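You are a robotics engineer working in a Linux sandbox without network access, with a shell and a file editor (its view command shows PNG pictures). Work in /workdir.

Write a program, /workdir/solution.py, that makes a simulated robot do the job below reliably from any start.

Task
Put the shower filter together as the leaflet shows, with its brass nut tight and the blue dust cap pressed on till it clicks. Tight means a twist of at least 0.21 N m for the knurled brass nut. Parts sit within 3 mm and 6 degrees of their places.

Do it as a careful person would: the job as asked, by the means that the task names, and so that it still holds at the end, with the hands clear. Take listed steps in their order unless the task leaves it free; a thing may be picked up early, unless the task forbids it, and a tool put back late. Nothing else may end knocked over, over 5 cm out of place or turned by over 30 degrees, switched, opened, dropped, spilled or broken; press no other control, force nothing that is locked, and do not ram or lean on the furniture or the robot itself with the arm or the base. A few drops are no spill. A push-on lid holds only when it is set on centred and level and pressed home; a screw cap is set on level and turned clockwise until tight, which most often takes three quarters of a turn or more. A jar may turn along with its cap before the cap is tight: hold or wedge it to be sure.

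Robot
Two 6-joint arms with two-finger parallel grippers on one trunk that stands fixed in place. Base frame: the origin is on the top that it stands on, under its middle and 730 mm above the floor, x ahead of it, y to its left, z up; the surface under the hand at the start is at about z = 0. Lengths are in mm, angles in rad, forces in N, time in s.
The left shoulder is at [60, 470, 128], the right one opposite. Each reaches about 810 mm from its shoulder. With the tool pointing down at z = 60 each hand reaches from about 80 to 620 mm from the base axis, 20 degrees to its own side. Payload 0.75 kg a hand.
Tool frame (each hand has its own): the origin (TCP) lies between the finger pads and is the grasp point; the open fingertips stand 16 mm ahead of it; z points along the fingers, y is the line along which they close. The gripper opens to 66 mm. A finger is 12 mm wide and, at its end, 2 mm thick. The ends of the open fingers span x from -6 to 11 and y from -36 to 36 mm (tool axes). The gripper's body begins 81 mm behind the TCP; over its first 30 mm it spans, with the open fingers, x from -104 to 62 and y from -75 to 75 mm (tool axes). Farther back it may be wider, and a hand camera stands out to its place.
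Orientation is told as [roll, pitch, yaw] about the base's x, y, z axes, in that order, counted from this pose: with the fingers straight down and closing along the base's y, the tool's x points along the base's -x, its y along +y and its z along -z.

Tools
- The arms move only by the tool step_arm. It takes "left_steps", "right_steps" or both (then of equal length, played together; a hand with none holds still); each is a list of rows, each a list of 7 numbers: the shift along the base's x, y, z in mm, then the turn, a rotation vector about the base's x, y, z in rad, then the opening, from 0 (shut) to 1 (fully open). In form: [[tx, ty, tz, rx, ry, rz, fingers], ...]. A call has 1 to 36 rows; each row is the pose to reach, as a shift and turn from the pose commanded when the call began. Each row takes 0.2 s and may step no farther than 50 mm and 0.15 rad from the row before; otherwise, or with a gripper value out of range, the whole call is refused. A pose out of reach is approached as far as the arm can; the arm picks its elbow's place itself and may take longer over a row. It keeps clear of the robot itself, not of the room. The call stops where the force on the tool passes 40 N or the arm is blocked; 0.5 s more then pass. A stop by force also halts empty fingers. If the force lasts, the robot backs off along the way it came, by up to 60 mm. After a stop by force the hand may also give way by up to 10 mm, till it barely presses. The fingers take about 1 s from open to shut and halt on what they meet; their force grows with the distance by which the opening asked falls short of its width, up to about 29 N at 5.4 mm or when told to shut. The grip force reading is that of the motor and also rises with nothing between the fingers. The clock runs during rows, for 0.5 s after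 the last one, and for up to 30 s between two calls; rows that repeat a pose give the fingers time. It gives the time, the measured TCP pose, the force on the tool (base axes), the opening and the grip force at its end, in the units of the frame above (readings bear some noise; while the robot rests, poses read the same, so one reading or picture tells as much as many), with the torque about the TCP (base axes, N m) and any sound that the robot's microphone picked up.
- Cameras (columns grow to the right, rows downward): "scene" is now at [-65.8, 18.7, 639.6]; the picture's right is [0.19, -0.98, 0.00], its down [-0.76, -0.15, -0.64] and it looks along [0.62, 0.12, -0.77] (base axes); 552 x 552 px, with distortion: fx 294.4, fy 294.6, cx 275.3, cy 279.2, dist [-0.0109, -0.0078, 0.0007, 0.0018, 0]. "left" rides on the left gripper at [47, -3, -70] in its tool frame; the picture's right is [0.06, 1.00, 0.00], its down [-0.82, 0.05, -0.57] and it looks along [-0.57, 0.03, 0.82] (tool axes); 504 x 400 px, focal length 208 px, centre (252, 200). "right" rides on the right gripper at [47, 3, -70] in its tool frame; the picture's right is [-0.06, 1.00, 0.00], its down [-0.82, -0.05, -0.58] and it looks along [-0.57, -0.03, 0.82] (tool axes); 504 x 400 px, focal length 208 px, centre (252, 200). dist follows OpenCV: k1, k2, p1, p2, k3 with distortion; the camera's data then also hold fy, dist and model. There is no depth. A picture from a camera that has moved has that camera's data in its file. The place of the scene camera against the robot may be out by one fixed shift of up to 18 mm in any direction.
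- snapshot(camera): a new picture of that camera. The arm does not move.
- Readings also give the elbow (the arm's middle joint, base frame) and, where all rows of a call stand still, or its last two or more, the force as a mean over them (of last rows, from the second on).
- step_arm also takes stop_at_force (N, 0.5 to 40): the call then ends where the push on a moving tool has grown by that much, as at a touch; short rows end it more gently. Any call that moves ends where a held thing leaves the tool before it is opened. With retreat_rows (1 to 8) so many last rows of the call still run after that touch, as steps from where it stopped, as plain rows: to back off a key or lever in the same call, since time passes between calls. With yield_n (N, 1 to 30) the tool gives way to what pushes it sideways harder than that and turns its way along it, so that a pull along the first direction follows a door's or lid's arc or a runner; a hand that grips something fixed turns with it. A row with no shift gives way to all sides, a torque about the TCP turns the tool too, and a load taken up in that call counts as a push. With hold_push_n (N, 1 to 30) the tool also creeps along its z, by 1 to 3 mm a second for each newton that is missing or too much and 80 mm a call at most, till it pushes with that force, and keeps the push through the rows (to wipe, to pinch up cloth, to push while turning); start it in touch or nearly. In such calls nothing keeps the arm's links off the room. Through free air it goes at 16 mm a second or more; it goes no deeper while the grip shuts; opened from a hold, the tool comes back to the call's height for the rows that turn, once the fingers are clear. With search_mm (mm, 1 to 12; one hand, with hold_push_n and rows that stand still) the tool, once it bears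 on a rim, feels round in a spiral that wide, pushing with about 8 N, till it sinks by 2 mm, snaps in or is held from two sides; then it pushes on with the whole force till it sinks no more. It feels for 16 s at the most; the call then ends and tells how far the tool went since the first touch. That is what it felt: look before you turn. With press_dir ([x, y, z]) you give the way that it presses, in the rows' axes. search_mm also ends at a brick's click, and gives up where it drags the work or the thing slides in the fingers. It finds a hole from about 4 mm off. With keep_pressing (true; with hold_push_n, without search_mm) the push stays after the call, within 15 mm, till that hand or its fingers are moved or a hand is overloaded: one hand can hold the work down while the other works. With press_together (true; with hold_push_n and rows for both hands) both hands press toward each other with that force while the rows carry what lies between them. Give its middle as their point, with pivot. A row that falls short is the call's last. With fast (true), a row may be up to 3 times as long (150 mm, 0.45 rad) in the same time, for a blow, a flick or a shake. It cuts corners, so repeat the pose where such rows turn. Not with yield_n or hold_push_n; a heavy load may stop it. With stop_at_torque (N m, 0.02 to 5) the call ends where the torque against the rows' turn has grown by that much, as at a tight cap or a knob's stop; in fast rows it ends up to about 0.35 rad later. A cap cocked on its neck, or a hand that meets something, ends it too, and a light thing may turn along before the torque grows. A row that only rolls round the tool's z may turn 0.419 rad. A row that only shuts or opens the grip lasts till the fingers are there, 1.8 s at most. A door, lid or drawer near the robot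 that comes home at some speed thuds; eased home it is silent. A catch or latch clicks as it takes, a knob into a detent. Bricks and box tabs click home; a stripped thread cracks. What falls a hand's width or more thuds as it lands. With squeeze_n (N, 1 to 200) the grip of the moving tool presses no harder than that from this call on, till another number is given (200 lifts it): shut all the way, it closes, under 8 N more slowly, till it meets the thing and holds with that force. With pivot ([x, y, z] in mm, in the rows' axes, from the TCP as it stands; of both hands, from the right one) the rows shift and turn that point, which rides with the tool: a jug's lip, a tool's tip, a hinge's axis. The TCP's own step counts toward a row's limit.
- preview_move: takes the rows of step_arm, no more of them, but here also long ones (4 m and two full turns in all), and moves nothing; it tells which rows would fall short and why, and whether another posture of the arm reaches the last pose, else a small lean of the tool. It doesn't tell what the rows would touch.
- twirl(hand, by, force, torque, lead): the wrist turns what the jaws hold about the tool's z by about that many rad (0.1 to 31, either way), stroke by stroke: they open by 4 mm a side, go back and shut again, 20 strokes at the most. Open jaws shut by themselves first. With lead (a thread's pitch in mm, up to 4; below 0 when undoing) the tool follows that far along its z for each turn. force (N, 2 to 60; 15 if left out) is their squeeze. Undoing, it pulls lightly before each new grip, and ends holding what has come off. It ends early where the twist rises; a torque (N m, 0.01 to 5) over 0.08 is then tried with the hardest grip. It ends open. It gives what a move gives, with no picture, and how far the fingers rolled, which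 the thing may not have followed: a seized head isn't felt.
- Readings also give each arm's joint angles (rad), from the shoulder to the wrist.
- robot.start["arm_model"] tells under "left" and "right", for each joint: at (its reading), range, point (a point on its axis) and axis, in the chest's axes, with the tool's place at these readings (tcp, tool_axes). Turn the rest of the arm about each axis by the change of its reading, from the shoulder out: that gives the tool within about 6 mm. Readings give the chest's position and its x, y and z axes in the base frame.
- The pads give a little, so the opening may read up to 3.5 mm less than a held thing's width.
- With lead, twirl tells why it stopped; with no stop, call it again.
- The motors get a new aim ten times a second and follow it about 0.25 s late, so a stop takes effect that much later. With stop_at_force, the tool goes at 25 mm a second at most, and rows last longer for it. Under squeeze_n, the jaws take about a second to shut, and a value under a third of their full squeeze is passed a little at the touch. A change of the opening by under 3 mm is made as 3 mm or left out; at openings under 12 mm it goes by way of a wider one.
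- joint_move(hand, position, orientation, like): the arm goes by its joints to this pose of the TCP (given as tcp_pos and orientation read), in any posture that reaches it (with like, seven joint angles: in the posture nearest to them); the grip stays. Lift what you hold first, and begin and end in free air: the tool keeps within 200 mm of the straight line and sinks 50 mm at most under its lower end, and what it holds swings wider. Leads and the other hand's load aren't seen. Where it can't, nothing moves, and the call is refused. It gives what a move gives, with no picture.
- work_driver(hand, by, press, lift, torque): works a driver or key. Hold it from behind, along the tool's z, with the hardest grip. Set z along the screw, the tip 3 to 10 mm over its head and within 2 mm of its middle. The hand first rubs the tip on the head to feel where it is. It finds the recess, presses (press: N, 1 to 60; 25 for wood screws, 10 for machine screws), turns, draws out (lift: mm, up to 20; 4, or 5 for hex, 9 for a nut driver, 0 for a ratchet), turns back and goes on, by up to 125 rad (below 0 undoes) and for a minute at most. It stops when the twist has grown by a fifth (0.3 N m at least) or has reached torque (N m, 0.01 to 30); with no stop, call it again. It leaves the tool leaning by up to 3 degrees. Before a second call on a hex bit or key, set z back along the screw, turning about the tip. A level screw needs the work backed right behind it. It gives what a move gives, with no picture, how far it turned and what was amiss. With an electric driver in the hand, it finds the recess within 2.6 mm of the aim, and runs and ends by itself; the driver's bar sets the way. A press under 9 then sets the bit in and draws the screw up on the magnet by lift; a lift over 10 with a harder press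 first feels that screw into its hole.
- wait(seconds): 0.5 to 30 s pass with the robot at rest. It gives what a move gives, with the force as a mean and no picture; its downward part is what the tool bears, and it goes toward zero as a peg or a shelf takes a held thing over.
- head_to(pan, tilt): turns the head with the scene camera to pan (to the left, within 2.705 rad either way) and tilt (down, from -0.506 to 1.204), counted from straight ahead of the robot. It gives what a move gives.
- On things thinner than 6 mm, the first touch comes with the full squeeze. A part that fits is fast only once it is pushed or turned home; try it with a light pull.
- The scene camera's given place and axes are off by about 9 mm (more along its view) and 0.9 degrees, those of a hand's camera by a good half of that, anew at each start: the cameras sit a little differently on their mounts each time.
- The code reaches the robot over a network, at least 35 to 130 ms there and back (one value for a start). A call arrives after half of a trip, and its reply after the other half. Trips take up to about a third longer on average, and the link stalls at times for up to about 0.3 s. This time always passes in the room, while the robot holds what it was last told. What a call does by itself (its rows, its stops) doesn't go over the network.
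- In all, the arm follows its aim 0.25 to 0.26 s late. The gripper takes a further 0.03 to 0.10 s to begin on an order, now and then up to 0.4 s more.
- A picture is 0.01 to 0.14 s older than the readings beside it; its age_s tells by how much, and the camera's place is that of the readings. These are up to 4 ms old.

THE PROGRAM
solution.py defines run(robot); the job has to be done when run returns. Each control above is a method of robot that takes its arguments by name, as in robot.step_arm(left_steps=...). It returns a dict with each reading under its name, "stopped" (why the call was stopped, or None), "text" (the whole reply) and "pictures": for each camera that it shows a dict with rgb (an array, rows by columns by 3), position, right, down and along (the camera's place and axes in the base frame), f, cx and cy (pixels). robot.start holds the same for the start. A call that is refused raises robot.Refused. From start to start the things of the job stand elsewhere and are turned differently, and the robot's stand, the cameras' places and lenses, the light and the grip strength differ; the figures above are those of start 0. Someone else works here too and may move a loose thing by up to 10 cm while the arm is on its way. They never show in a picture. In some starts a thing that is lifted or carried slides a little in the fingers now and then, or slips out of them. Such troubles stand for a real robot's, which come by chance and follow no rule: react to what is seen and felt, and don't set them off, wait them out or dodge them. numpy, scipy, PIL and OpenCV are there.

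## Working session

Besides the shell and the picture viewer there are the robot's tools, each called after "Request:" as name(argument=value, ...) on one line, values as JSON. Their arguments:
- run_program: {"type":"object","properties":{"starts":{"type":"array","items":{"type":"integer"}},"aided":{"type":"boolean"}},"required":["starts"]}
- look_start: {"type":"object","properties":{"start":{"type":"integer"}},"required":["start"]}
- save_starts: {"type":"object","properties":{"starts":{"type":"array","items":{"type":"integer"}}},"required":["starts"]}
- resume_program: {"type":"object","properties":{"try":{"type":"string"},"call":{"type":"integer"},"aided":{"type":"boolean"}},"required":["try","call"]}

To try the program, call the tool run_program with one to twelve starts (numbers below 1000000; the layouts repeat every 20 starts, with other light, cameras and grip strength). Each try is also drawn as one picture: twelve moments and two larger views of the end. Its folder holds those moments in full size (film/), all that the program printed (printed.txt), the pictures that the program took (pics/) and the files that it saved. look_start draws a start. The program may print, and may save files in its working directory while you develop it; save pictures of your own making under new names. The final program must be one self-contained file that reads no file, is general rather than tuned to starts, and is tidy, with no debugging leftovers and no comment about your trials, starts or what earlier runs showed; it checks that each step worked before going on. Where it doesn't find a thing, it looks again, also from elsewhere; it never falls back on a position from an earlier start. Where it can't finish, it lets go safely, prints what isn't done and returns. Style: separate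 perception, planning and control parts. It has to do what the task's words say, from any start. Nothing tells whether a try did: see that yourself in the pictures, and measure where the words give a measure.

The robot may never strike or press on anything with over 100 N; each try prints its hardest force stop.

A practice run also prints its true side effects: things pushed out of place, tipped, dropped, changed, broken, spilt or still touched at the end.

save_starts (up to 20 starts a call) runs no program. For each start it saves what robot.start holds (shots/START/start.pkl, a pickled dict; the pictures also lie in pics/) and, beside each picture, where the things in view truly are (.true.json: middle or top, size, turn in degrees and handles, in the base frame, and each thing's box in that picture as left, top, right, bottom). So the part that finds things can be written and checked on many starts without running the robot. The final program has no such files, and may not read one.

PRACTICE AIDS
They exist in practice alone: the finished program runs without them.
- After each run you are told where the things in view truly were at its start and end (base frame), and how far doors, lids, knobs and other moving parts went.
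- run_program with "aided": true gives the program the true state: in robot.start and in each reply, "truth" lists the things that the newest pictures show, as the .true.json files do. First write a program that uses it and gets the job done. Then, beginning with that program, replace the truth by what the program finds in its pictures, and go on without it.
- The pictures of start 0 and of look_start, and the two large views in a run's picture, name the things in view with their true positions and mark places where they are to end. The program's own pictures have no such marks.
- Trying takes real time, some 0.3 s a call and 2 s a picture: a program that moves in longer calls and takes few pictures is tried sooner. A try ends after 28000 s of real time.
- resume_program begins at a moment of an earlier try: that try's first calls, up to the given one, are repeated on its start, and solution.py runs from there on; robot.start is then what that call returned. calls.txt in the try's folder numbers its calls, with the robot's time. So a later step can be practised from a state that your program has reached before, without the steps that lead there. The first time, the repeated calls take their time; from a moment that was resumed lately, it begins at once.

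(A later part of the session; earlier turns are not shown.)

```bash
cd /workdir; cat src/a_geometry.py src/b_things.py src/c_robot.py
```

```text
"""Puts the shower filter together: stacks its parts on the post, tightens the nut, presses the cap on.

Lengths are in mm and angles in rad. A pose is a 4 x 4 matrix; a motion is a shift and a
rotation vector, six numbers. The file has these parts: geometry, models of the things and
of the robot, perception, planning, control, and the job itself.
"""
import itertools
from dataclasses import dataclass

import cv2
import numpy as np
from scipy.spatial.transform import Rotation

RANDOM = np.random.default_rng(0)
X, Y, Z = np.eye(3)


class Trouble(Exception):
    """A step did not work out."""


# ----------------------------------------------------------------------------------------
# Geometry
# ----------------------------------------------------------------------------------------

def pose_of(position=(0, 0, 0), turn=(0, 0, 0)):
    """Pose(s) from position(s) and rotation vector(s)."""
    position, turn = np.broadcast_arrays(np.asarray(position, float), np.asarray(turn, float))
    pose = np.zeros(turn.shape[:-1] + (4, 4))
    rotation = Rotation.from_rotvec(turn.reshape(-1, 3).copy()).as_matrix()
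    pose[..., :3, :3] = rotation.reshape(turn.shape + (3,))
    pose[..., :3, 3] = position
    pose[..., 3, 3] = 1
    return pose


def turned(axis, angle):
    return pose_of(turn=np.multiply.outer(angle, axis))


def moved(motion):
    return pose_of(motion[..., :3], motion[..., 3:])


def shifted(pose, shift):
    """The pose shifted along the axes of the frame that it is given in."""
    return pose_of(shift) @ pose


def inverse(pose):
    return np.linalg.inv(pose)


def turn_of(rotation):
    return Rotation.from_matrix(rotation[:3, :3]).as_rotvec()


def motion_between(start, end):
    """The motion, in the axes of start, that takes it to end."""
    step = inverse(start) @ end
    return np.r_[step[:3, 3], turn_of(step)]


def place(pose, points):
    """Points given in the pose's frame, in the frame that the pose is given in."""
    return points @ np.swapaxes(pose[..., :3, :3], -1, -2) + pose[..., None, :3, 3]


def adjoint(pose):
    """Matrix that restates a small motion of the pose's frame in the outer frame."""
    rotation = pose[:3, :3]
    lever = np.cross(pose[:3, 3], rotation.T).T
    return np.block([[rotation, lever], [np.zeros((3, 3)), rotation]])


def length(vectors):
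    return np.linalg.norm(vectors, axis=-1)


def unit(vectors):
    return vectors / np.maximum(length(vectors), 1e-9)[..., None]


def heading(angle):
    """Level unit vector(s) at that angle from x."""
    return np.stack([np.cos(angle), np.sin(angle), np.zeros_like(angle, float)], -1)


def along_axis(position, axis):
    """The pose at that position whose z is the axis, with the least turn."""
    hinge = np.cross(Z, axis)
    angle = np.arctan2(length(hinge), axis[2])
    return pose_of(position, angle * (unit(hinge) if length(hinge) > 1e-6 else X))


def tilt_of(pose):
    return float(np.arccos(np.clip(pose[2, 2], -1, 1)))


# ----------------------------------------------------------------------------------------
# Models of the things
# ----------------------------------------------------------------------------------------

@dataclass(frozen=True)
class Solid:
    """A cylinder about z between two heights; with half_width, a box of that footprint."""
    radius: float
    low: float
    high: float
    half_width: float = 0.0

    def distance(self, points):
        """Distance of points from the surface, negative inside."""
        if self.half_width:
            beyond = [abs(points[..., 0]) - self.radius, abs(points[..., 1]) - self.half_width]
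        else:
            beyond = [length(points[..., :2]) - self.radius]
        beyond.append(np.maximum(self.low - points[..., 2], points[..., 2] - self.high))
        beyond = np.stack(beyond, -1)
        return length(np.maximum(beyond, 0)) + np.minimum(beyond.max(-1), 0)

    def hides(self, points, eye, margin):
        """Which points lie behind or inside the solid, grown by margin, for that eye."""
        rays = eye - points
        slabs = [(2, self.low - margin, self.high + margin)]
        enter, leave = np.zeros(len(points)), np.ones(len(points))
        radius = self.radius + margin
        with np.errstate(all="ignore"):
            if self.half_width:
                width = self.half_width + margin
                slabs += [(0, -radius, radius), (1, -width, width)]
            else:
                square = (rays[:, :2] ** 2).sum(1)
                middle = -(points[:, :2] * rays[:, :2]).sum(1) / square
                half = np.sqrt(middle ** 2 - ((points[:, :2] ** 2).sum(1) - radius ** 2) / square)
                enter, leave = np.maximum(enter, middle - half), np.minimum(leave, middle + half)
            for axis, low, high in slabs:
                ends = (np.array([[low], [high]]) - points[:, axis]) / rays[:, axis]
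                enter, leave = np.maximum(enter, ends.min(0)), np.minimum(leave, ends.max(0))
        return enter < leave

    def ring(self, count, scale, margin, heights):
        """Points round the solid: its outline times scale, plus margin."""
        way = heading(np.arange(count) * 2.39996)
        size = np.array([self.radius, self.half_width or self.radius, 0])
        if self.half_width:
            way /= abs(way).max(1, keepdims=True)
        return way * (size * np.reshape(scale, (-1, 1)) + margin) + np.outer(heights, Z)

    def silhouette(self, eye):
        """The straight edges that part the solid from its background, as pairs of ends."""
        if not self.half_width:
            if length(eye[:2]) < 1.1 * self.radius:
                return []
            angles = np.arctan2(eye[1], eye[0]) + np.arccos(self.radius / length(eye[:2])) * np.array([-1, 1])
            return [(foot + self.low * Z, foot + self.high * Z) for foot in self.radius * heading(angles)]
        edges, size = [], np.array([self.radius, self.half_width, 0])
        for out in (X, -X, Y, -Y):
            middle = out * size + (self.low if out @ (eye - out * size) > 0 else self.high) * Z
            half = 0.9 * np.cross(Z, out) * size
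            edges.append((middle - half, middle + half))
        return edges


class Shape:
    """Solids, circular edges (radius, height) and the colour by which a thing is known."""

    def __init__(self, colour, solids, rims=(), two_ended=False, bore=0.0, error=0.1):
        self.colour, self.solids, self.two_ended = colour, [Solid(*s) for s in solids], two_ended
        self.bore = bore
        self.error = error * np.array([1, 1, 1, 0.005, 0.005, 0.005])
        self.height = max(solid.high for solid in self.solids)
        self.rims = [*rims, *((r, self.height - z) for r, z in rims if two_ended)]
        body = self.solids[0]
        self.radius, self.round = body.radius, not body.half_width
        self.middle = pose_of((body.low + body.high) / 2 * Z)
        share = (np.arange(48) + 0.5) / 48
        heights = body.low + (body.high - body.low) * (0.1 + 0.8 * (share * 17 % 1))
        margin = 2 + 0.3 * min(body.radius, 40) + 0.3 * min(body.high - body.low, 25)
        self.inner = body.ring(48, 0.45 + 0.47 * np.sqrt(share), 0, heights)
        self.outer = body.ring(48, 1, margin, heights)

    def centre(self, pose):
        return (pose @ self.middle)[..., :3, 3]

    def pivot(self, pose):
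        """A frame at the centre with the base frame's axes, as the shape at that pose sees it."""
        return inverse(pose) @ pose_of(self.centre(pose))

    def edges(self, eye, pixel):
        """Points along the edges, about three pixels apart, and the edges' directions there."""
        lines = [edge for solid in self.solids for edge in solid.silhouette(eye)]
        samples = [sample_line(start, end, 3 * pixel) for start, end in lines]
        for radius, height in self.rims:
            count = int(np.clip(2 * radius / pixel, 10, 90))
            out = heading(np.arange(count) * 2 * np.pi / count)
            samples.append((radius * out + height * Z, np.cross(Z, out)))
        points, directions = map(np.concatenate, zip(*samples))
        seen = ~self.hides(points, eye, -0.3)
        return points[seen], directions[seen]

    def hides(self, points, eye, margin):
        return np.any([solid.hides(points, eye, margin) for solid in self.solids], axis=0)

    def distance(self, points):
        return np.min([solid.distance(points) for solid in self.solids], axis=0)


class Leaflet(Shape):
    """The leaning sheet. Only its lower half stands out, against the table."""

    def __init__(self):
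        super().__init__("white", [(148.5, -2, 0, 210)], error=4.0)
        self.inner, self.outer = (cloud[cloud[:, 0] < 0] for cloud in (self.inner, self.outer))

    def edges(self, eye, pixel):
        points, directions = super().edges(eye, pixel)
        return points[points[:, 0] < 0], directions[points[:, 0] < 0]


def sample_line(start, end, spacing):
    count = int(np.clip(length(end - start) / spacing, 1, 40))
    share = (np.arange(count)[:, None] + 0.5) / count
    return start + share * (end - start), np.tile(unit(end - start), (count, 1))


def cartridge(colour):
    return Shape(colour, [(21.55, 0, 24)], [(21.55, 0), (6.4, 0)], two_ended=True)


BASE, SIEVE, WHITE, BLACK, ORANGE, SLEEVE, TOP, NUT, CAP, LEAFLET = (
    "filter base", "sieve disc", "white cartridge", "black cartridge", "orange cartridge",
    "clear sleeve", "chrome top", "brass nut", "blue cap", "leaflet")
BOARDS = ("board", "other board")
BOARD_HEIGHT, POST_HEIGHT, LEAFLET_LEAN = 8.0, 166.0, 0.47

SHAPES = {
    LEAFLET: Leaflet(),
    BASE: Shape("steel", [(44, 0, 8, 44), (29.05, 8, 34.6), (23.6, 34.6, 38), (6.15, 38, 141), (6, 141, 164.2),
                          (5, 164.2, 166)], [(29.05, 34.6), (23.6, 38), (6, 164.2), (5, 166)]),
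    **{name: Shape("board", [(95, 0, BOARD_HEIGHT, 95)], error=1.0) for name in BOARDS},
    SIEVE: Shape("teal", [(22, 0, 10)], [(22, 0), (19, 0), (9.4, 0), (6.3, 0)], two_ended=True),
    BLACK: cartridge("black"),
    ORANGE: cartridge("orange"),
    CAP: Shape("blue", [(9.6, 0, 15)], [(9.6, 0), (9.55, 14.7), (6.2, 0)], bore=6.2),
    WHITE: cartridge("white"),
    TOP: Shape("chrome", [(29.1, 5, 15.7), (23.7, 0, 5), (26.2, 15.7, 19)],
               [(29.1, 5), (29.1, 15.7), (26.2, 19), (6, 19), (23.7, 0), (6, 0)]),
    SLEEVE: Shape("clear", [(27.9, 0, 94)], [(27.9, 0), (24.1, 0)], two_ended=True),
    NUT: Shape("brass", [(15, 0, 12)], [(15, 0), (5.75, 0)], two_ended=True),
}

# The parts in the leaflet's order, each with the height of its underside in the whole filter.
SEATS = {SIEVE: 38.5, WHITE: 48.5, BLACK: 72.5, ORANGE: 96.5, SLEEVE: 34.6, TOP: 123.6, NUT: 142.6, CAP: 154.6}

# Colours, as means and spreads of (lightness, red over green, green over blue), all
# logarithmic and counted from the colour of the table.
COLOURS = {
    "table": [((0, 0, 0), (0.17, 0.04, 0.06)), ((-0.45, 0, 0), (0.3, 0.06, 0.08))],
    "board": [((0.15, -0.055, 0.085), (0.16, 0.025, 0.04))],
    "white": [((0.58, -0.23, -0.24), (0.18, 0.05, 0.07))],
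    "steel": [((0.35, -0.25, -0.26), (0.3, 0.05, 0.06))],
    "chrome": [((0.2, -0.24, -0.26), (0.5, 0.06, 0.07)), ((0.1, -0.15, -0.19), (0.4, 0.05, 0.06))],
    "clear": [((0.06, -0.24, -0.19), (0.15, 0.08, 0.09))],
    "teal": [((-0.05, -1.0, -0.38), (0.3, 0.4, 0.12)), ((0.1, -0.45, -0.3), (0.2, 0.12, 0.07))],
    "black": [((-0.9, -0.25, -0.3), (0.35, 0.09, 0.11)), ((-1.7, -0.25, -0.3), (0.4, 0.15, 0.15))],
    "orange": [((0.05, 0.27, 0.37), (0.28, 0.08, 0.13))],
    "brass": [((-0.1, 0, 0.6), (0.45, 0.09, 0.28))],
    "blue": [((-0.1, -0.66, -0.75), (0.4, 0.22, 0.17))],
}


# ----------------------------------------------------------------------------------------
# Model of the robot
# ----------------------------------------------------------------------------------------

SIDES = ("left", "right")
TOOL_DOWN = turned(Y, np.pi)
FULL_GAP = 66.0

UPPER_ARM = np.array([59.5, 0.0, 300.0])
FOREARM, WRIST_TO_TCP = 300.0, 199.7
JOINT_AXES = np.array([Z, Y, Y, Z, Y, Z])
LINKS = pose_of([0 * Z, 0 * Z, UPPER_ARM, 0 * Z, FOREARM * Z, 0 * Z, WRIST_TO_TCP * Z])
JOINT_LOW = np.array([-2.6, -1.5, 0.42, -2.6, 0.25, -2.9])
JOINT_HIGH = np.array([2.6, 1.15, 2.9, 2.6, 2.1, 2.9])


def link_poses(joints):
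    """Poses of the six joints and of the tool, seen from the shoulder."""
    pose, poses = np.eye(4), []
    for index, axis in enumerate(JOINT_AXES):
        pose = pose @ LINKS[index] @ turned(axis, joints[..., index])
        poses.append(pose)
    return poses + [pose @ LINKS[-1]]


def joint_motions(joints):
    """The tool's pose, and the motion that each joint gives it, about the shoulder (6 x 6)."""
    *links, tool = link_poses(joints)
    columns = [adjoint(link)[:, 3:] @ axis for link, axis in zip(links, JOINT_AXES)]
    return tool, np.array(columns).T


def joints_for(tool):
    """Joint angles, elbow up, for tool pose(s) seen from the shoulder; NaN if out of reach."""
    wrist = tool[..., :3, 3] - WRIST_TO_TCP * tool[..., :3, 2]
    span, upper = length(wrist), length(UPPER_ARM)
    crook = np.arctan2(UPPER_ARM[0], UPPER_ARM[2])
    with np.errstate(invalid="ignore"):
        bend = np.arccos((span ** 2 - upper ** 2 - FOREARM ** 2) / (2 * upper * FOREARM))
    swing = np.arctan2(wrist[..., 1], wrist[..., 0])
    lean = (np.arctan2(length(wrist[..., :2]), wrist[..., 2]) - crook
            - np.arctan2(FOREARM * np.sin(bend), upper + FOREARM * np.cos(bend)))
    elbow = bend + crook
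    hand = turned(Y, -np.nan_to_num(lean + elbow)) @ turned(Z, -swing) @ tool
    return np.stack([swing, lean, elbow, np.arctan2(hand[..., 1, 2], hand[..., 0, 2]),
                     np.arccos(np.clip(hand[..., 2, 2], -1, 1)),
                     np.arctan2(hand[..., 2, 1], -hand[..., 2, 0])], -1)


def joint_room(joints):
    """Distance to the nearest joint limit or singular posture; negative outside."""
    room = np.minimum(joints - JOINT_LOW, JOINT_HIGH - joints).min(-1)
    return np.nan_to_num(room, nan=-1.0)


def shoulder_pose(start, side):
    return pose_of(np.add(start["chest position"], start["arm_model"][side]["point"][1]))


def read_tool(reading, side):
    turn = Rotation.from_euler("xyz", reading[side + "_orientation"]).as_rotvec()
    return pose_of(reading[side + "_tcp_pos"], turn) @ TOOL_DOWN


def read_camera(picture):
    pose = pose_of(picture["position"])
    axes = np.column_stack([picture["right"], picture["down"], picture["along"]])
    pose[:3, :3] = Rotation.from_matrix(axes).as_matrix()
    return pose


class Fingers:
    """The two fingers at one opening, as a shape that the hand's camera can be set by."""
    colour, middle, bore, error = "black", np.eye(4), 0.0, np.array([0.2, 0.2, 0.2, 0.001, 0.001, 0.001])
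    EDGES = np.array([[(6.2, -0.2, 14.8), (1.1, -0.2, 14.9)],
                      [(-0.6, 0.0, 14.3), (-22.0, 6.0, -43.2)],
                      [(11.4, 8.5, 3.0), (17.1, 21.5, -25.9)]])
    CORNERS = np.array([(8, -0.2, 15), (-0.6, -0.3, 17), (11, 7.6, 5), (18.2, 24, -31.4), (-26, 7, -54),
                        (20, 30, -50), (-26, 40, -54)])

    def __init__(self, gap):
        def both(points):
            return [(points + gap / 2 * Y) * [1, sign, 1] for sign in (1, -1)]
        self.lines, self.corners = np.concatenate(both(self.EDGES)), both(self.CORNERS)
        rim = np.concatenate([np.linspace(*edge, 10) for edge in self.EDGES[1:]])
        inward = 3 * unit(self.EDGES[1:].mean((0, 1)) - rim)
        self.inner, self.outer = np.concatenate(both(rim + inward)), np.concatenate(both(rim - inward))

    def edges(self, eye, pixel):
        return map(np.concatenate, zip(*(sample_line(*line, 4 * pixel) for line in self.lines)))


def box_corners(xs, ys, zs):
    return np.array(list(itertools.product(xs, ys, zs)), float)


def rod_corners(radius, low, high):
    ring = radius * heading(np.arange(8) * np.pi / 4)
    return np.concatenate([ring + low * Z, ring + high * Z])


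# Rough hulls of an arm, each with the index of the link that carries it (None: the shoulder).
ARM_HULLS = [(None, rod_corners(105, -128, -105)), (None, rod_corners(68, -128, 30)),
             (1, box_corners((-25, 25), (-45, 45), (0, 320))), (1, box_corners((0, 85), (-45, 45), (270, 330))),
             (2, box_corners((-28, 28), (-40, 40), (0, 320)))]
HAND_HULLS = [(6, box_corners((-104, 62), (-75, 75), (-125, -81))), (6, box_corners((-45, 45), (-45, 45), (-210, -81)))]
HEAD_POST = Solid(48, 0, 650)


def other_side(side):
    return SIDES[side == SIDES[0]]
```

```bash
cd /workdir; sed -n 1,290p src/d_perception.py
```

```text
# ----------------------------------------------------------------------------------------
# Perception
# ----------------------------------------------------------------------------------------

class View:
    """One picture, freed of distortion, with maps of its edges and colours."""

    DIRECTIONS = 8

    def __init__(self, picture):
        self.rgb, self.focal = picture["rgb"], picture["f"]
        self.centre = np.array([picture["cx"], picture["cy"]]) - 0.5
        if "dist" in picture:
            lens = np.array([[self.focal, 0, self.centre[0]], [0, picture["fy"], self.centre[1]], [0, 0, 1]])
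            square = lens.copy()
            square[1, 1] = self.focal
            self.rgb = cv2.undistort(self.rgb, lens, np.array(picture["dist"]), None, square)
        self.smooth = cv2.GaussianBlur(self.rgb.astype(np.float32), (0, 0), 0.6)
        self.size = np.array(self.rgb.shape[1::-1])
        self.open = np.zeros(self.rgb.shape[:2], np.uint8)
        self.open[4:-4, 4:-4] = 1
        self.likeness = {}

    def project(self, points):
        """Pixels of points given in the camera's frame; far outside for those behind it."""
        return points[..., :2] * (self.focal / np.maximum(points[..., 2:], 1e-3)) + self.centre

    def read(self, image, points, *layer):
        pixels = np.rint(np.clip(self.project(points), 0, self.size - 1)).astype(int)
        return image[(*layer, pixels[..., 1], pixels[..., 0])]

    def cover(self, corners, margin):
        """Leaves out what the hull of these corners hides."""
        points = np.linspace(corners[:, None], corners[None], 8).reshape(-1, 3)
        pixels = self.project(points[points[:, 2] > 8])
        if len(pixels):
            hull = cv2.convexHull(np.rint(pixels).astype(np.int32))
            cv2.fillConvexPoly(self.open, hull, 0)
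            cv2.polylines(self.open, [hull], True, 0, 2 * margin + 1)

    def table_colour(self, points):
        """Colour of the wood among these points of the table, or None if too little shows."""
        colours = np.log(self.read(self.smooth, points[self.read(self.open, points) > 0]) + 6)
        wood = colours[colours[:, 0] - colours[:, 2] > 0.2]
        return np.median(wood, axis=0) if len(wood) > 60 else None

    def develop(self, table):
        """Works out the maps, with the table's colour as the measure of light and cast."""
        red, green, blue = np.moveaxis(np.log(self.smooth + 6) - table.astype(np.float32), -1, 0)
        self.tones = np.stack([(red + green + blue) / 3, red - green, green - blue], -1)
        self.wood = self.density("table") + self.density("board")
        self.levels = self.smooth * np.float32(100 / np.exp(table.mean()))
        soft = cv2.GaussianBlur(self.levels, (0, 0), 0.7)
        across, down = (cv2.Sobel(soft, cv2.CV_32F, *order, scale=1 / 8) for order in ((1, 0), (0, 1)))
        xx, xy, yy = ((a * b).sum(-1) for a, b in ((across, across), (across, down), (down, down)))
        normals = heading(np.arange(self.DIRECTIONS) * np.pi / self.DIRECTIONS).astype(np.float32)
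        steep = np.sqrt([abs(c * c * xx + 2 * c * s * xy + s * s * yy) for c, s, _ in normals])
        self.edge = (steep - np.roll(steep, self.DIRECTIONS // 2, 0)) / (steep.max(0) + 5) * self.open

    def density(self, colour):
        return sum(np.exp(-0.5 * (((self.tones - np.float32(mean)) / np.float32(spread)) ** 2).sum(-1))
                   / np.float32(np.prod(spread)) for mean, spread in COLOURS[colour])

    def like(self, colour):
        """For each pixel, the chance that it shows that colour rather than wood."""
        if colour not in self.likeness:
            own = self.density(colour)
            rest = self.density("table") if colour == "board" else self.wood
            self.likeness[colour] = own / (own + rest + 5) * self.open
        return self.likeness[colour]

    def nearest_edges(self, pixels, normals, reach):
        """How far along each normal the most fitting edge lies, in pixels, and its strength."""
        steps = np.arange(-reach - 1, reach + 1.01, 0.5)
        profile = 0
        for aside in (-1, 0, 1):
            at = (pixels + aside * normals[:, ::-1] * [1, -1])[:, None] + steps[:, None] * normals[:, None]
            profile = profile + cv2.remap(self.levels, at.astype(np.float32), None, cv2.INTER_CUBIC) / 3
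        slope = length(profile[:, 2:] - profile[:, :-2])
        before, here, after, steps = slope[:, :-2], slope[:, 1:-1], slope[:, 2:], steps[2:-2]
        merit = ((here >= before) & (here >= after)) * np.sqrt(here) * np.exp(-1.4 * (steps / reach) ** 2)
        best = np.arange(len(pixels)), merit.argmax(1)
        bend = np.minimum(before[best] - 2 * here[best] + after[best], -1e-6)
        found = merit[best] > 0
        return steps[best[1]] + found * 0.25 * (before[best] - after[best]) / bend, found * here[best]


class Match:
    """One guess at a shape's pose, seen from the camera, and how well the picture bears it out."""

    def __init__(self, expected, covariance, unlikely=0.0, rest=None):
        self.expected, self.covariance, self.unlikely, self.rest = expected, covariance, unlikely, rest
        self.pose, self.spread = expected, 1.3 * np.linalg.cholesky(covariance)
        self.score = 0.0        # edges and colour together
        self.colour = 0.0       # share of the shape that shows its colour
        self.support = 0.0      # share of its edges that lie on edges of the picture
        self.information = None

    def pin(self, middle, slack):
        """Confines the search to within slack of the line of sight to the shape's middle."""
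        ray = unit(inverse(self.pose @ middle)[:3, 3])
        across = (np.eye(3) - np.outer(ray, ray)) @ adjoint(inverse(middle))[:3] / slack
        self.spread = np.linalg.cholesky(np.linalg.inv(np.linalg.inv(self.covariance) + across.T @ across))

    @property
    def surprise(self):
        """Distance from the expected pose, in sigmas."""
        motion = motion_between(self.expected, self.pose)
        return np.sqrt(motion @ np.linalg.solve(self.covariance, motion))

    @property
    def worth(self):
        return self.score + 0.5 * self.support - 0.01 * self.surprise ** 2 - self.unlikely


class Matcher:
    """Finds the pose of one shape in one picture; others, (pose, shape) each, may hide it."""

    def __init__(self, view, shape, others=()):
        self.view, self.shape, self.others = view, shape, others

    def visible(self, points):
        seen = self.view.read(self.view.open, points) > 0
        for pose, shape in self.others:
            back = inverse(pose)
            seen &= ~shape.hides(place(back, points), back[:3, 3], 1.0)
        return seen

    def share_in_view(self, pose):
        return self.visible(place(pose, self.shape.inner)).mean()

    def outline(self, pose):
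        """The edge points that show at this pose, and their normals in the picture."""
        pixel = length((pose @ self.shape.middle)[:3, 3]) / self.view.focal
        points, directions = self.shape.edges(inverse(pose)[:3, 3], pixel)
        seen = self.visible(place(pose, points))
        points, directions = points[seen], directions[seen]
        run = self.view.project(place(pose, points + 0.01 * directions)) - self.view.project(place(pose, points))
        return points, unit(run[:, ::-1] * [1, -1])

    def colour_scores(self, poses, inner, outer):
        like = self.view.like(self.shape.colour)
        inside, outside = (self.view.read(like, place(poses, cloud)).sum(-1) / max(len(cloud), 8)
                           for cloud in (inner, outer))
        return inside, inside - outside

    def bore_score(self, pose, tries):
        """For a shape that is open at the bottom alone: is the end in view dark inside as it should be?"""
        eye = inverse(pose @ self.shape.middle)[:3, 3]
        ring = heading(np.arange(8) * np.pi / 4)
        inside, wall = (self.view.read(self.view.tones[..., 0],
                                       place(tries, ring * radius + (eye[2] > 0) * self.shape.height * Z)).mean(-1)
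                        for radius in (0.4 * self.shape.bore, (self.shape.bore + self.shape.radius) / 2))
        facing = np.clip(2.5 * unit(eye)[2], -1, 1)
        return -0.3 * np.clip(facing * (wall - inside - 0.22) / 0.15, 0, 1)

    def rate(self, match, tries):
        """Moves the match to the best of the tried poses, all of them close to it."""
        pose = match.pose
        points, normals = self.outline(pose)
        layer = np.rint(np.arctan2(normals[:, 1], normals[:, 0]) / np.pi * View.DIRECTIONS).astype(int)
        thin = slice(None, None, len(points) // 120 + 1)
        edges = self.view.read(self.view.edge, place(tries, points[thin]), layer[thin] % View.DIRECTIONS)
        clouds = (cloud[self.visible(place(pose, cloud))] for cloud in (self.shape.inner, self.shape.outer))
        inside, contrast = self.colour_scores(tries, *clouds)
        scores = edges.sum(-1) / max(edges.shape[-1], 12) + 0.5 * contrast
        if self.shape.bore:
            scores += self.bore_score(pose, tries)
        best = scores.argmax()
        match.pose, match.score, match.colour = tries[best], scores[best], inside[best]

    def refine(self, match):
        """Fits the edges to a fraction of a pixel, weighed against what was expected."""
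        prior = np.linalg.inv(match.covariance)
        for reach in (3, 3, 2, 2, 2, 2):
            points, normals = self.outline(match.pose)
            if len(points) < 8:
                match.score = match.support = 0.0
                return
            seen = place(match.pose, points)
            pixels = self.view.project(seen)
            offsets, strength = self.view.nearest_edges(pixels, normals, reach)
            pull = np.c_[normals, -(normals * seen[:, :2]).sum(1) / seen[:, 2]] * self.view.focal / seen[:, 2:]
            pull = pull @ match.pose[:3, :3]
            swelling = np.sign((normals * (pixels - pixels.mean(0))).sum(1))
            effect = np.c_[pull, np.cross(points, pull), swelling]
            weights = np.clip(strength / 8, 0, 1) ** 2 / (1 + (offsets / (0.25 * reach)) ** 2) ** 2
            weights *= min(1, 30 / len(points)) / 0.35 ** 2
            normal, moment = (effect.T * weights) @ effect, effect.T @ (weights * offsets)
            coupling = normal[:6, 6] / (normal[6, 6] + 1 / 0.25 ** 2)
            match.information = normal[:6, :6] - np.outer(coupling, normal[6, :6])
            moment = moment[:6] - coupling * moment[6] - prior @ motion_between(match.expected, match.pose)
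            match.pose = match.pose @ moved(np.linalg.solve(match.information + prior, moment))
        match.support = np.mean(np.clip(strength / 5, 0, 1) * np.exp(-(offsets / 1.0) ** 2))
        self.rate(match, match.pose[None])

    def best(self, matches):
        """Searches at random round each match, ever narrower and dropping the worst, then refines."""
        matches = list(matches)
        for stage in range(6):
            count = 1200 if stage == 0 and len(matches) < 4 else 300
            for match in matches:
                motions = RANDOM.normal(size=(count, 6)) @ match.spread.T * 0.6 ** stage
                motions[0] = 0
                self.rate(match, match.pose @ moved(motions))
            matches.sort(key=lambda match: -match.worth)
            del matches[max(4, len(matches) // 2):]
        for match in matches:
            self.refine(match)
        self.all = sorted(matches, key=lambda match: -match.worth)
        return max(matches, key=lambda match: match.worth)


class Belief:
    """A tree of poses with one joint Gaussian over their errors: a Kalman filter.

    An entry is a pose in its parent's frame, or the offsets of an arm's six joints.
    """

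    def __init__(self):
        self.covariance = np.zeros((0, 0))
        self.slots, self.values, self.parents, self.joints = {}, {}, {}, {}

    def declare(self, key, value, sigma, parent=None, about=np.eye(4)):
        """Starts an entry anew; sigma is in its own axes, for turns about the given frame."""
        if key not in self.slots:
            self.slots[key] = slice(len(self.covariance), len(self.covariance) + 6)
            self.covariance = np.pad(self.covariance, (0, 6))
        self.values[key], self.parents[key] = value, parent
        self.forget(key, 0, sigma, about)

    def forget(self, key, kept, sigma, about=np.eye(4)):
        """Scales an entry's error by kept and adds a new, independent one."""
        slot, root = self.slots[key], adjoint(about) * sigma
        self.covariance[slot] *= kept
        self.covariance[:, slot] *= kept
        self.covariance[slot, slot] += root @ root.T

    def chain(self, key):
        """The entry's pose in the base frame, and how all the errors move it."""
        if key is None:
            return np.eye(4), np.zeros((6, len(self.covariance)))
        pose, effect = self.chain(self.parents[key])
        if key in self.joints:
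            tool, motions = joint_motions(self.joints[key] + self.values[key])
            effect[:, self.slots[key]] += adjoint(pose) @ motions
            return pose @ tool, effect
        pose = pose @ self.values[key]
        effect[:, self.slots[key]] += adjoint(pose)
        return pose, effect

    def pose(self, key):
        return self.chain(key)[0]

    def relative(self, observer, key, error):
        """The entry as the observer should see it: pose, effect of the errors, covariance."""
        (eye, eye_effect), (pose, effect) = self.chain(observer), self.chain(key)
        effect = adjoint(inverse(pose)) @ (effect - eye_effect)
        return inverse(eye) @ pose, effect, effect @ self.covariance @ effect.T + np.diag(error) ** 2

    def correct(self, observer, key, error, seen, information):
        """Takes in a fit that has already been weighed against the expected pose."""
        expected, effect, covariance = self.relative(observer, key, error)
        gain = self.covariance @ effect.T @ np.linalg.inv(covariance)
        change = gain @ motion_between(expected, seen)
        gained = covariance - np.linalg.inv(np.linalg.inv(covariance) + information)
        self.covariance -= gain @ gained @ gain.T
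        self.covariance = (self.covariance + self.covariance.T) / 2
        for entry, slot in self.slots.items():
            value = self.values[entry]
            self.values[entry] = value + change[slot] if entry in self.joints else value @ moved(change[slot])


TABLE = Solid(400, -30, 0, 700)
TABLE_MIDDLE = 250 * X
PLAY = np.array([0.35, 0.35, 0.35, 0.0012, 0.0012, 0.0012])


def table_grid(step):
    """Places on the table where things may stand."""
    return box_corners(np.arange(20, 680, step), np.arange(-640, 641, step), [0])


FLAT = [30, 30, 0.3, 0.002, 0.002, 0.1]
PROPPED = [30, 30, 2, 0.07, 0.07, 0.2]
LOOSE = [30, 30, 3, 0.15, 0.15, 0.2]
```

```bash
cd /workdir; sed -n 290,552p src/d_perception.py
```

```text
def upright_poses(shape):
    """The shape standing on the origin: on its foot and, if that differs, on its head."""
    return [np.eye(4)] + [pose_of(shape.height * Z, np.pi * X)] * (not shape.two_ended)


def lying_poses(shape):
    hinges = heading(np.arange(6 if shape.two_ended else 12) * np.pi / 6)
    return list(pose_of((shape.radius + 3) * Z, np.pi / 2 * hinges) @ inverse(shape.middle))


def propped(shape, outside, outward):
    """The shape with one side on a board, its centre that far outside the board's edge."""
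    tilts = np.linspace(np.arcsin(BOARD_HEIGHT / 2 / shape.radius), 0.7, 40)
    reached = BOARD_HEIGHT / np.tan(tilts) - shape.radius * np.cos(tilts) + shape.height / 2 * np.sin(tilts)
    tilt = tilts[np.argmin(abs(reached - outside) + 10 * tilts)]
    return pose_of(shape.radius * np.sin(tilt) * Z, tilt * np.cross(Z, outward))


def usual_poses(name):
    """Poses at the origin that between them cover the thing's look from afar."""
    shape = SHAPES[name]
    if name == LEAFLET:
        leaning = turned(Y, LEAFLET_LEAN - np.pi / 2) @ pose_of(shape.radius * X)
        return list(turned(Z, np.arange(-0.4, 0.41, 0.1)) @ leaning)
    if not shape.round:
        return list(turned(Z, np.arange(6) * np.pi / 12))
    return [pose_of(BOARD_HEIGHT / 2 * Z)] + lying_poses(shape) * (name == SLEEVE)


class World:
    """Where the arms, the cameras and the things truly are, as learnt from pictures."""

    def __init__(self, robot):
        self.robot, self.belief = robot, Belief()
        self.located = set()    # things whose place is known
        self.studied = set()    # of those, the ones that a hand's camera has made out in full
        self.held = dict.fromkeys(SIDES)
        self.stack = []         # the parts that sit on the base
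        self.shoulders, self.mounts, self.gaps, self.table_colours = {}, {}, {}, {}
        start, declare = robot.start, self.belief.declare
        for side in SIDES:
            self.shoulders[side] = shoulder_pose(start, side)
            self.mounts[side] = inverse(read_tool(start, side)) @ read_camera(start["pictures"][side])
            declare((side, "shoulder"), self.shoulders[side], [3, 3, 3, 0.006, 0.006, 0.004])
            declare((side, "joints"), np.zeros(6), [0.015, 0.01, 0.01, 0.04, 0.03, 0.04], (side, "shoulder"))
            declare((side, "tool"), np.eye(4), PLAY, (side, "joints"))
            declare(side, self.mounts[side], [6, 6, 7, 0.01, 0.01, 0.01], (side, "tool"))
            self.belief.joints[side, "joints"] = joints_for(inverse(self.shoulders[side]) @ read_tool(start, side))
        declare("head", read_camera(start["pictures"]["scene"]), 0)
        declare("scene", np.eye(4), [12, 12, 14, 0.015, 0.015, 0.015], "head")
        self.note(start)

    # The arms

    def note(self, reading):
        for side in SIDES:
            self.note_tool(side, read_tool(reading, side))
            self.gaps[side] = reading[side + "_finger_gap"]

    def note_tool(self, side, tool):
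        """Takes the tool's pose as read. The arm's play changes as it travels."""
        joints = joints_for(inverse(self.shoulders[side]) @ tool)
        kept = np.exp(-abs(joints - self.joints(side)).sum() / 0.6)
        self.belief.joints[side, "joints"] = joints
        self.belief.values[side, "tool"] = moved(kept * motion_between(np.eye(4), self.belief.values[side, "tool"]))
        self.belief.forget((side, "tool"), kept, PLAY * np.sqrt(1 - kept ** 2))

    def joints(self, side):
        return self.belief.joints[side, "joints"]

    def tool(self, side):
        return self.belief.pose((side, "tool"))

    def links_at(self, side, joints):
        """True poses of the links and the tool at these joint readings."""
        values = self.belief.values
        *links, tool = (values[side, "shoulder"] @ link for link in link_poses(joints + values[side, "joints"]))
        return [*links, tool @ values[side, "tool"]]

    def joints_at(self, side, tool):
        """Joint readings at which the tool truly has that pose."""
        values = self.belief.values
        flange = inverse(values[side, "shoulder"]) @ tool @ inverse(values[side, "tool"])
        return joints_for(flange) - values[side, "joints"]

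    # The things

    def pose(self, name):
        return self.belief.pose(name)

    def nearest_step(self, point):
        """How far a point lies outside the nearest board or foot plate, and in what direction."""
        steps = [(np.inf, X)]
        for name in self.located & {BASE, *BOARDS}:
            pose = self.pose(name)
            local = place(inverse(pose), point)[0] * [1, 1, 0]
            beyond = abs(local) - SHAPES[name].radius
            outward = np.maximum(beyond, 0) if beyond.max() > 0 else 1.0 * (beyond == beyond[:2].max())
            steps.append((length(outward) if beyond.max() > 0 else beyond.max(),
                          pose[:3, :3] @ unit(outward * np.sign(local))))
        return min(steps, key=lambda step: step[0])

    def put(self, name, pose, sigma, parent=None):
        """Takes the thing to be at that pose, within sigma in base axes, riding on the parent."""
        self.belief.declare(name, inverse(self.belief.pose(parent)) @ pose, sigma, parent, SHAPES[name].pivot(pose))
        self.located.add(name)

    def lose(self, name):
        self.located.discard(name)
        self.studied.discard(name)

    # Pictures

    def snapshot(self, camera):
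        return Sight(self, camera, self.robot.snapshot(camera=camera)["pictures"][camera])


class Sight:
    """One picture set against the world, to find things in it and to correct the world by."""

    def __init__(self, world, camera, picture):
        self.world, self.belief, self.camera, self.view = world, world.belief, camera, View(picture)
        if camera in SIDES:
            world.note_tool(camera, read_camera(picture) @ inverse(world.mounts[camera]))
        else:
            self.belief.values["head"] = read_camera(picture)
        bare = self.view.open.copy()
        self.cover_robot()
        table = self.view.table_colour(place(self.from_base(), self.bare_table()))
        if table is not None:
            world.table_colours[camera] = table
        self.view.open, covered = bare, self.view.open
        self.view.develop(world.table_colours.get(camera, np.log([140, 102, 74])))
        self.bare, self.view.open = bare, covered

    def from_base(self):
        return inverse(self.belief.pose(self.camera))

    def cover_robot(self):
        world, from_base = self.world, self.from_base()
        for side in SIDES:
            links = world.links_at(side, world.joints(side))
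            for link, corners in ARM_HULLS + HAND_HULLS * (side != self.camera):
                pose = world.shoulders[side] if link is None else links[link]
                self.view.cover(place(from_base @ pose, corners), 4)
            for corners in Fingers(world.gaps[side]).corners:
                self.view.cover(place(from_base @ links[-1], corners), 4)
        if self.camera == "scene":
            self.view.cover(place(from_base, rod_corners(HEAD_POST.radius, 0, 60)), 4)

    def bare_table(self):
        points = table_grid(12)
        for name in self.world.located:
            points = points[SHAPES[name].distance(place(inverse(self.world.pose(name)), points)) > 12]
        return points

    def matcher(self, name):
        from_base = self.from_base()
        others = [(from_base @ self.world.pose(other), SHAPES[other])
                  for other in self.world.located - {name, *BOARDS}]
        return Matcher(self.view, SHAPES[name], others)

    def expect(self, key, shape, *more):
        expected, _, covariance = self.belief.relative(self.camera, key, shape.error)
        return Match(expected, covariance, *more)

    def accept(self, key, shape, match):
        self.belief.correct(self.camera, key, shape.error, match.pose, match.information)

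    def set_camera(self):
        """Learns from the fingers' edges how the hand's camera sits on its mount."""
        key, fingers = (self.camera, "tool"), Fingers(self.world.gaps[self.camera])
        self.view.open, covered = self.bare, self.view.open
        match = Matcher(self.view, fingers).best(self.expect(key, fingers) for _ in range(3))
        self.view.open = covered
        if match.support > 0.6:
            self.accept(key, fingers, match)
        return match

    def track(self, name):
        """Looks for a located thing at its place. True: there; False: gone; None: can't tell."""
        matcher, shape = self.matcher(name), SHAPES[name]
        share = matcher.share_in_view(self.from_base() @ self.world.pose(name))
        if share < 0.3:
            return None
        match = matcher.best(self.expect(name, shape) for _ in range(2))
        self.last = match, match.surprise, share
        if match.support > (0.55 if match.colour > 0.25 else 0.7) and match.surprise < 5:
            self.accept(name, shape, match)
            return True
        return False if share > 0.6 and match.colour < 0.25 else None

    def candidates(self, name, matcher, near, reach):
        """The places, best first, where the picture shows the thing's colour in its size."""
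        shape, from_base = SHAPES[name], self.from_base()
        spots = table_grid(np.clip(shape.radius / 4, 3, 12))
        if near is not None:
            spots = spots[length((spots - near)[:, :2]) < reach]
        spots = spots[matcher.visible(place(from_base, spots + shape.middle[:3, 3]))]
        for other in self.world.located - {name}:
            if (other in BOARDS) == (name in BOARDS):
                points = place(inverse(self.world.pose(other)), spots + 8 * Z)
                spots = spots[SHAPES[other].distance(points) > 0.4 * shape.radius]
        poses = np.concatenate([shifted(pose, spots) for pose in usual_poses(name)])
        thin = slice(None, None, 2)
        _, scores = matcher.colour_scores(from_base @ poses, shape.inner[thin], shape.outer[thin])
        middles, found = shape.centre(poses), []
        while len(found) < 3 and len(scores) and scores.max() > 0.12:
            found.append(poses[scores.argmax()])
            scores[length(middles - middles[scores.argmax()]) < 1.5 * shape.radius] = 0
        return found

    def in_line(self, pose, shape, point):
        """The pose shifted level until the shape's centre is on the line of sight to the point."""
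        centre, ray = shape.centre(pose), point - self.belief.pose(self.camera)[:3, 3]
        return shifted(pose, point + ray * (centre[2] - point[2]) / ray[2] - centre)

    def rests(self, name, candidate):
        """How a thing at about that place may rest: (pose, sigma, how unlikely that is) each."""
        shape, spot = SHAPES[name], SHAPES[name].centre(candidate)
        if not shape.round:
            return [(candidate, FLAT, 0)]
        if self.camera == "scene":
            return [(self.in_line(pose, shape, spot), PROPPED, 0) for pose in usual_poses(name)]
        outside, outward = self.world.nearest_step(spot)
        rests = [(pose, LOOSE, 0.05) for pose in lying_poses(shape)]
        for flipped, pose in enumerate(upright_poses(shape)):
            ways = [(pose, FLAT, 0.15 * (outside < shape.radius - 8)),
                    (shifted(pose, BOARD_HEIGHT * Z), FLAT, 0.15 * (outside > 8))]
            if -4 < outside < 1.3 * shape.radius + 6:
                ways += [(propped(shape, outside, outward) @ pose, PROPPED, 0.03)] * 2
            ways += [(pose_of(6 * Z, 0.3 * hinge) @ pose, LOOSE, 0.2) for hinge in heading(np.arange(5) * 0.4 * np.pi)]
            rests += [(pose, sigma, unlikely + 0.03 * flipped) for pose, sigma, unlikely in ways]
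        return [(self.in_line(pose, shape, spot), *more) for pose, *more in rests]

    def find(self, name, near=None, reach=0.0):
        """Seeks the thing anew, anywhere or within reach of a place; tells whether it was found."""
        shape, matcher, matches = SHAPES[name], self.matcher(name), []
        candidates = self.candidates(name, matcher, near, reach)
        if name in self.world.located and shape.round:
            candidates = candidates[:2] + [self.world.pose(name)]
        for candidate in candidates:
            for pose, sigma, unlikely in self.rests(name, candidate):
                self.belief.declare("guess", pose, sigma, about=shape.pivot(pose))
                matches.append(self.expect("guess", shape, unlikely, (pose, sigma)))
                matches[-1].pin(shape.middle, np.clip(0.25 * shape.radius, 3, 10))
        if not matches:
            return False
        match = matcher.best(matches)
        self.last = match, match.worth, [(round(m.worth, 2), round(np.degrees(tilt_of(inverse(self.from_base()) @ m.pose)))) for m in matcher.all]
        if match.worth < 0.65 or match.colour < 0.2 and match.support < 0.7:
            return False
        pose, sigma = match.rest
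        if shape.round and length(match.pose[:3, 3]) > 220:
            sigma = np.maximum(sigma, [0, 0, 4, 0.1, 0.1, 0])
        self.world.put(name, pose, sigma)
        match.expected, _, match.covariance = self.belief.relative(self.camera, name, shape.error)
        matcher.refine(match)
        self.accept(name, shape, match)
        if self.camera != "scene":
            self.world.studied.add(name)
        return True
```

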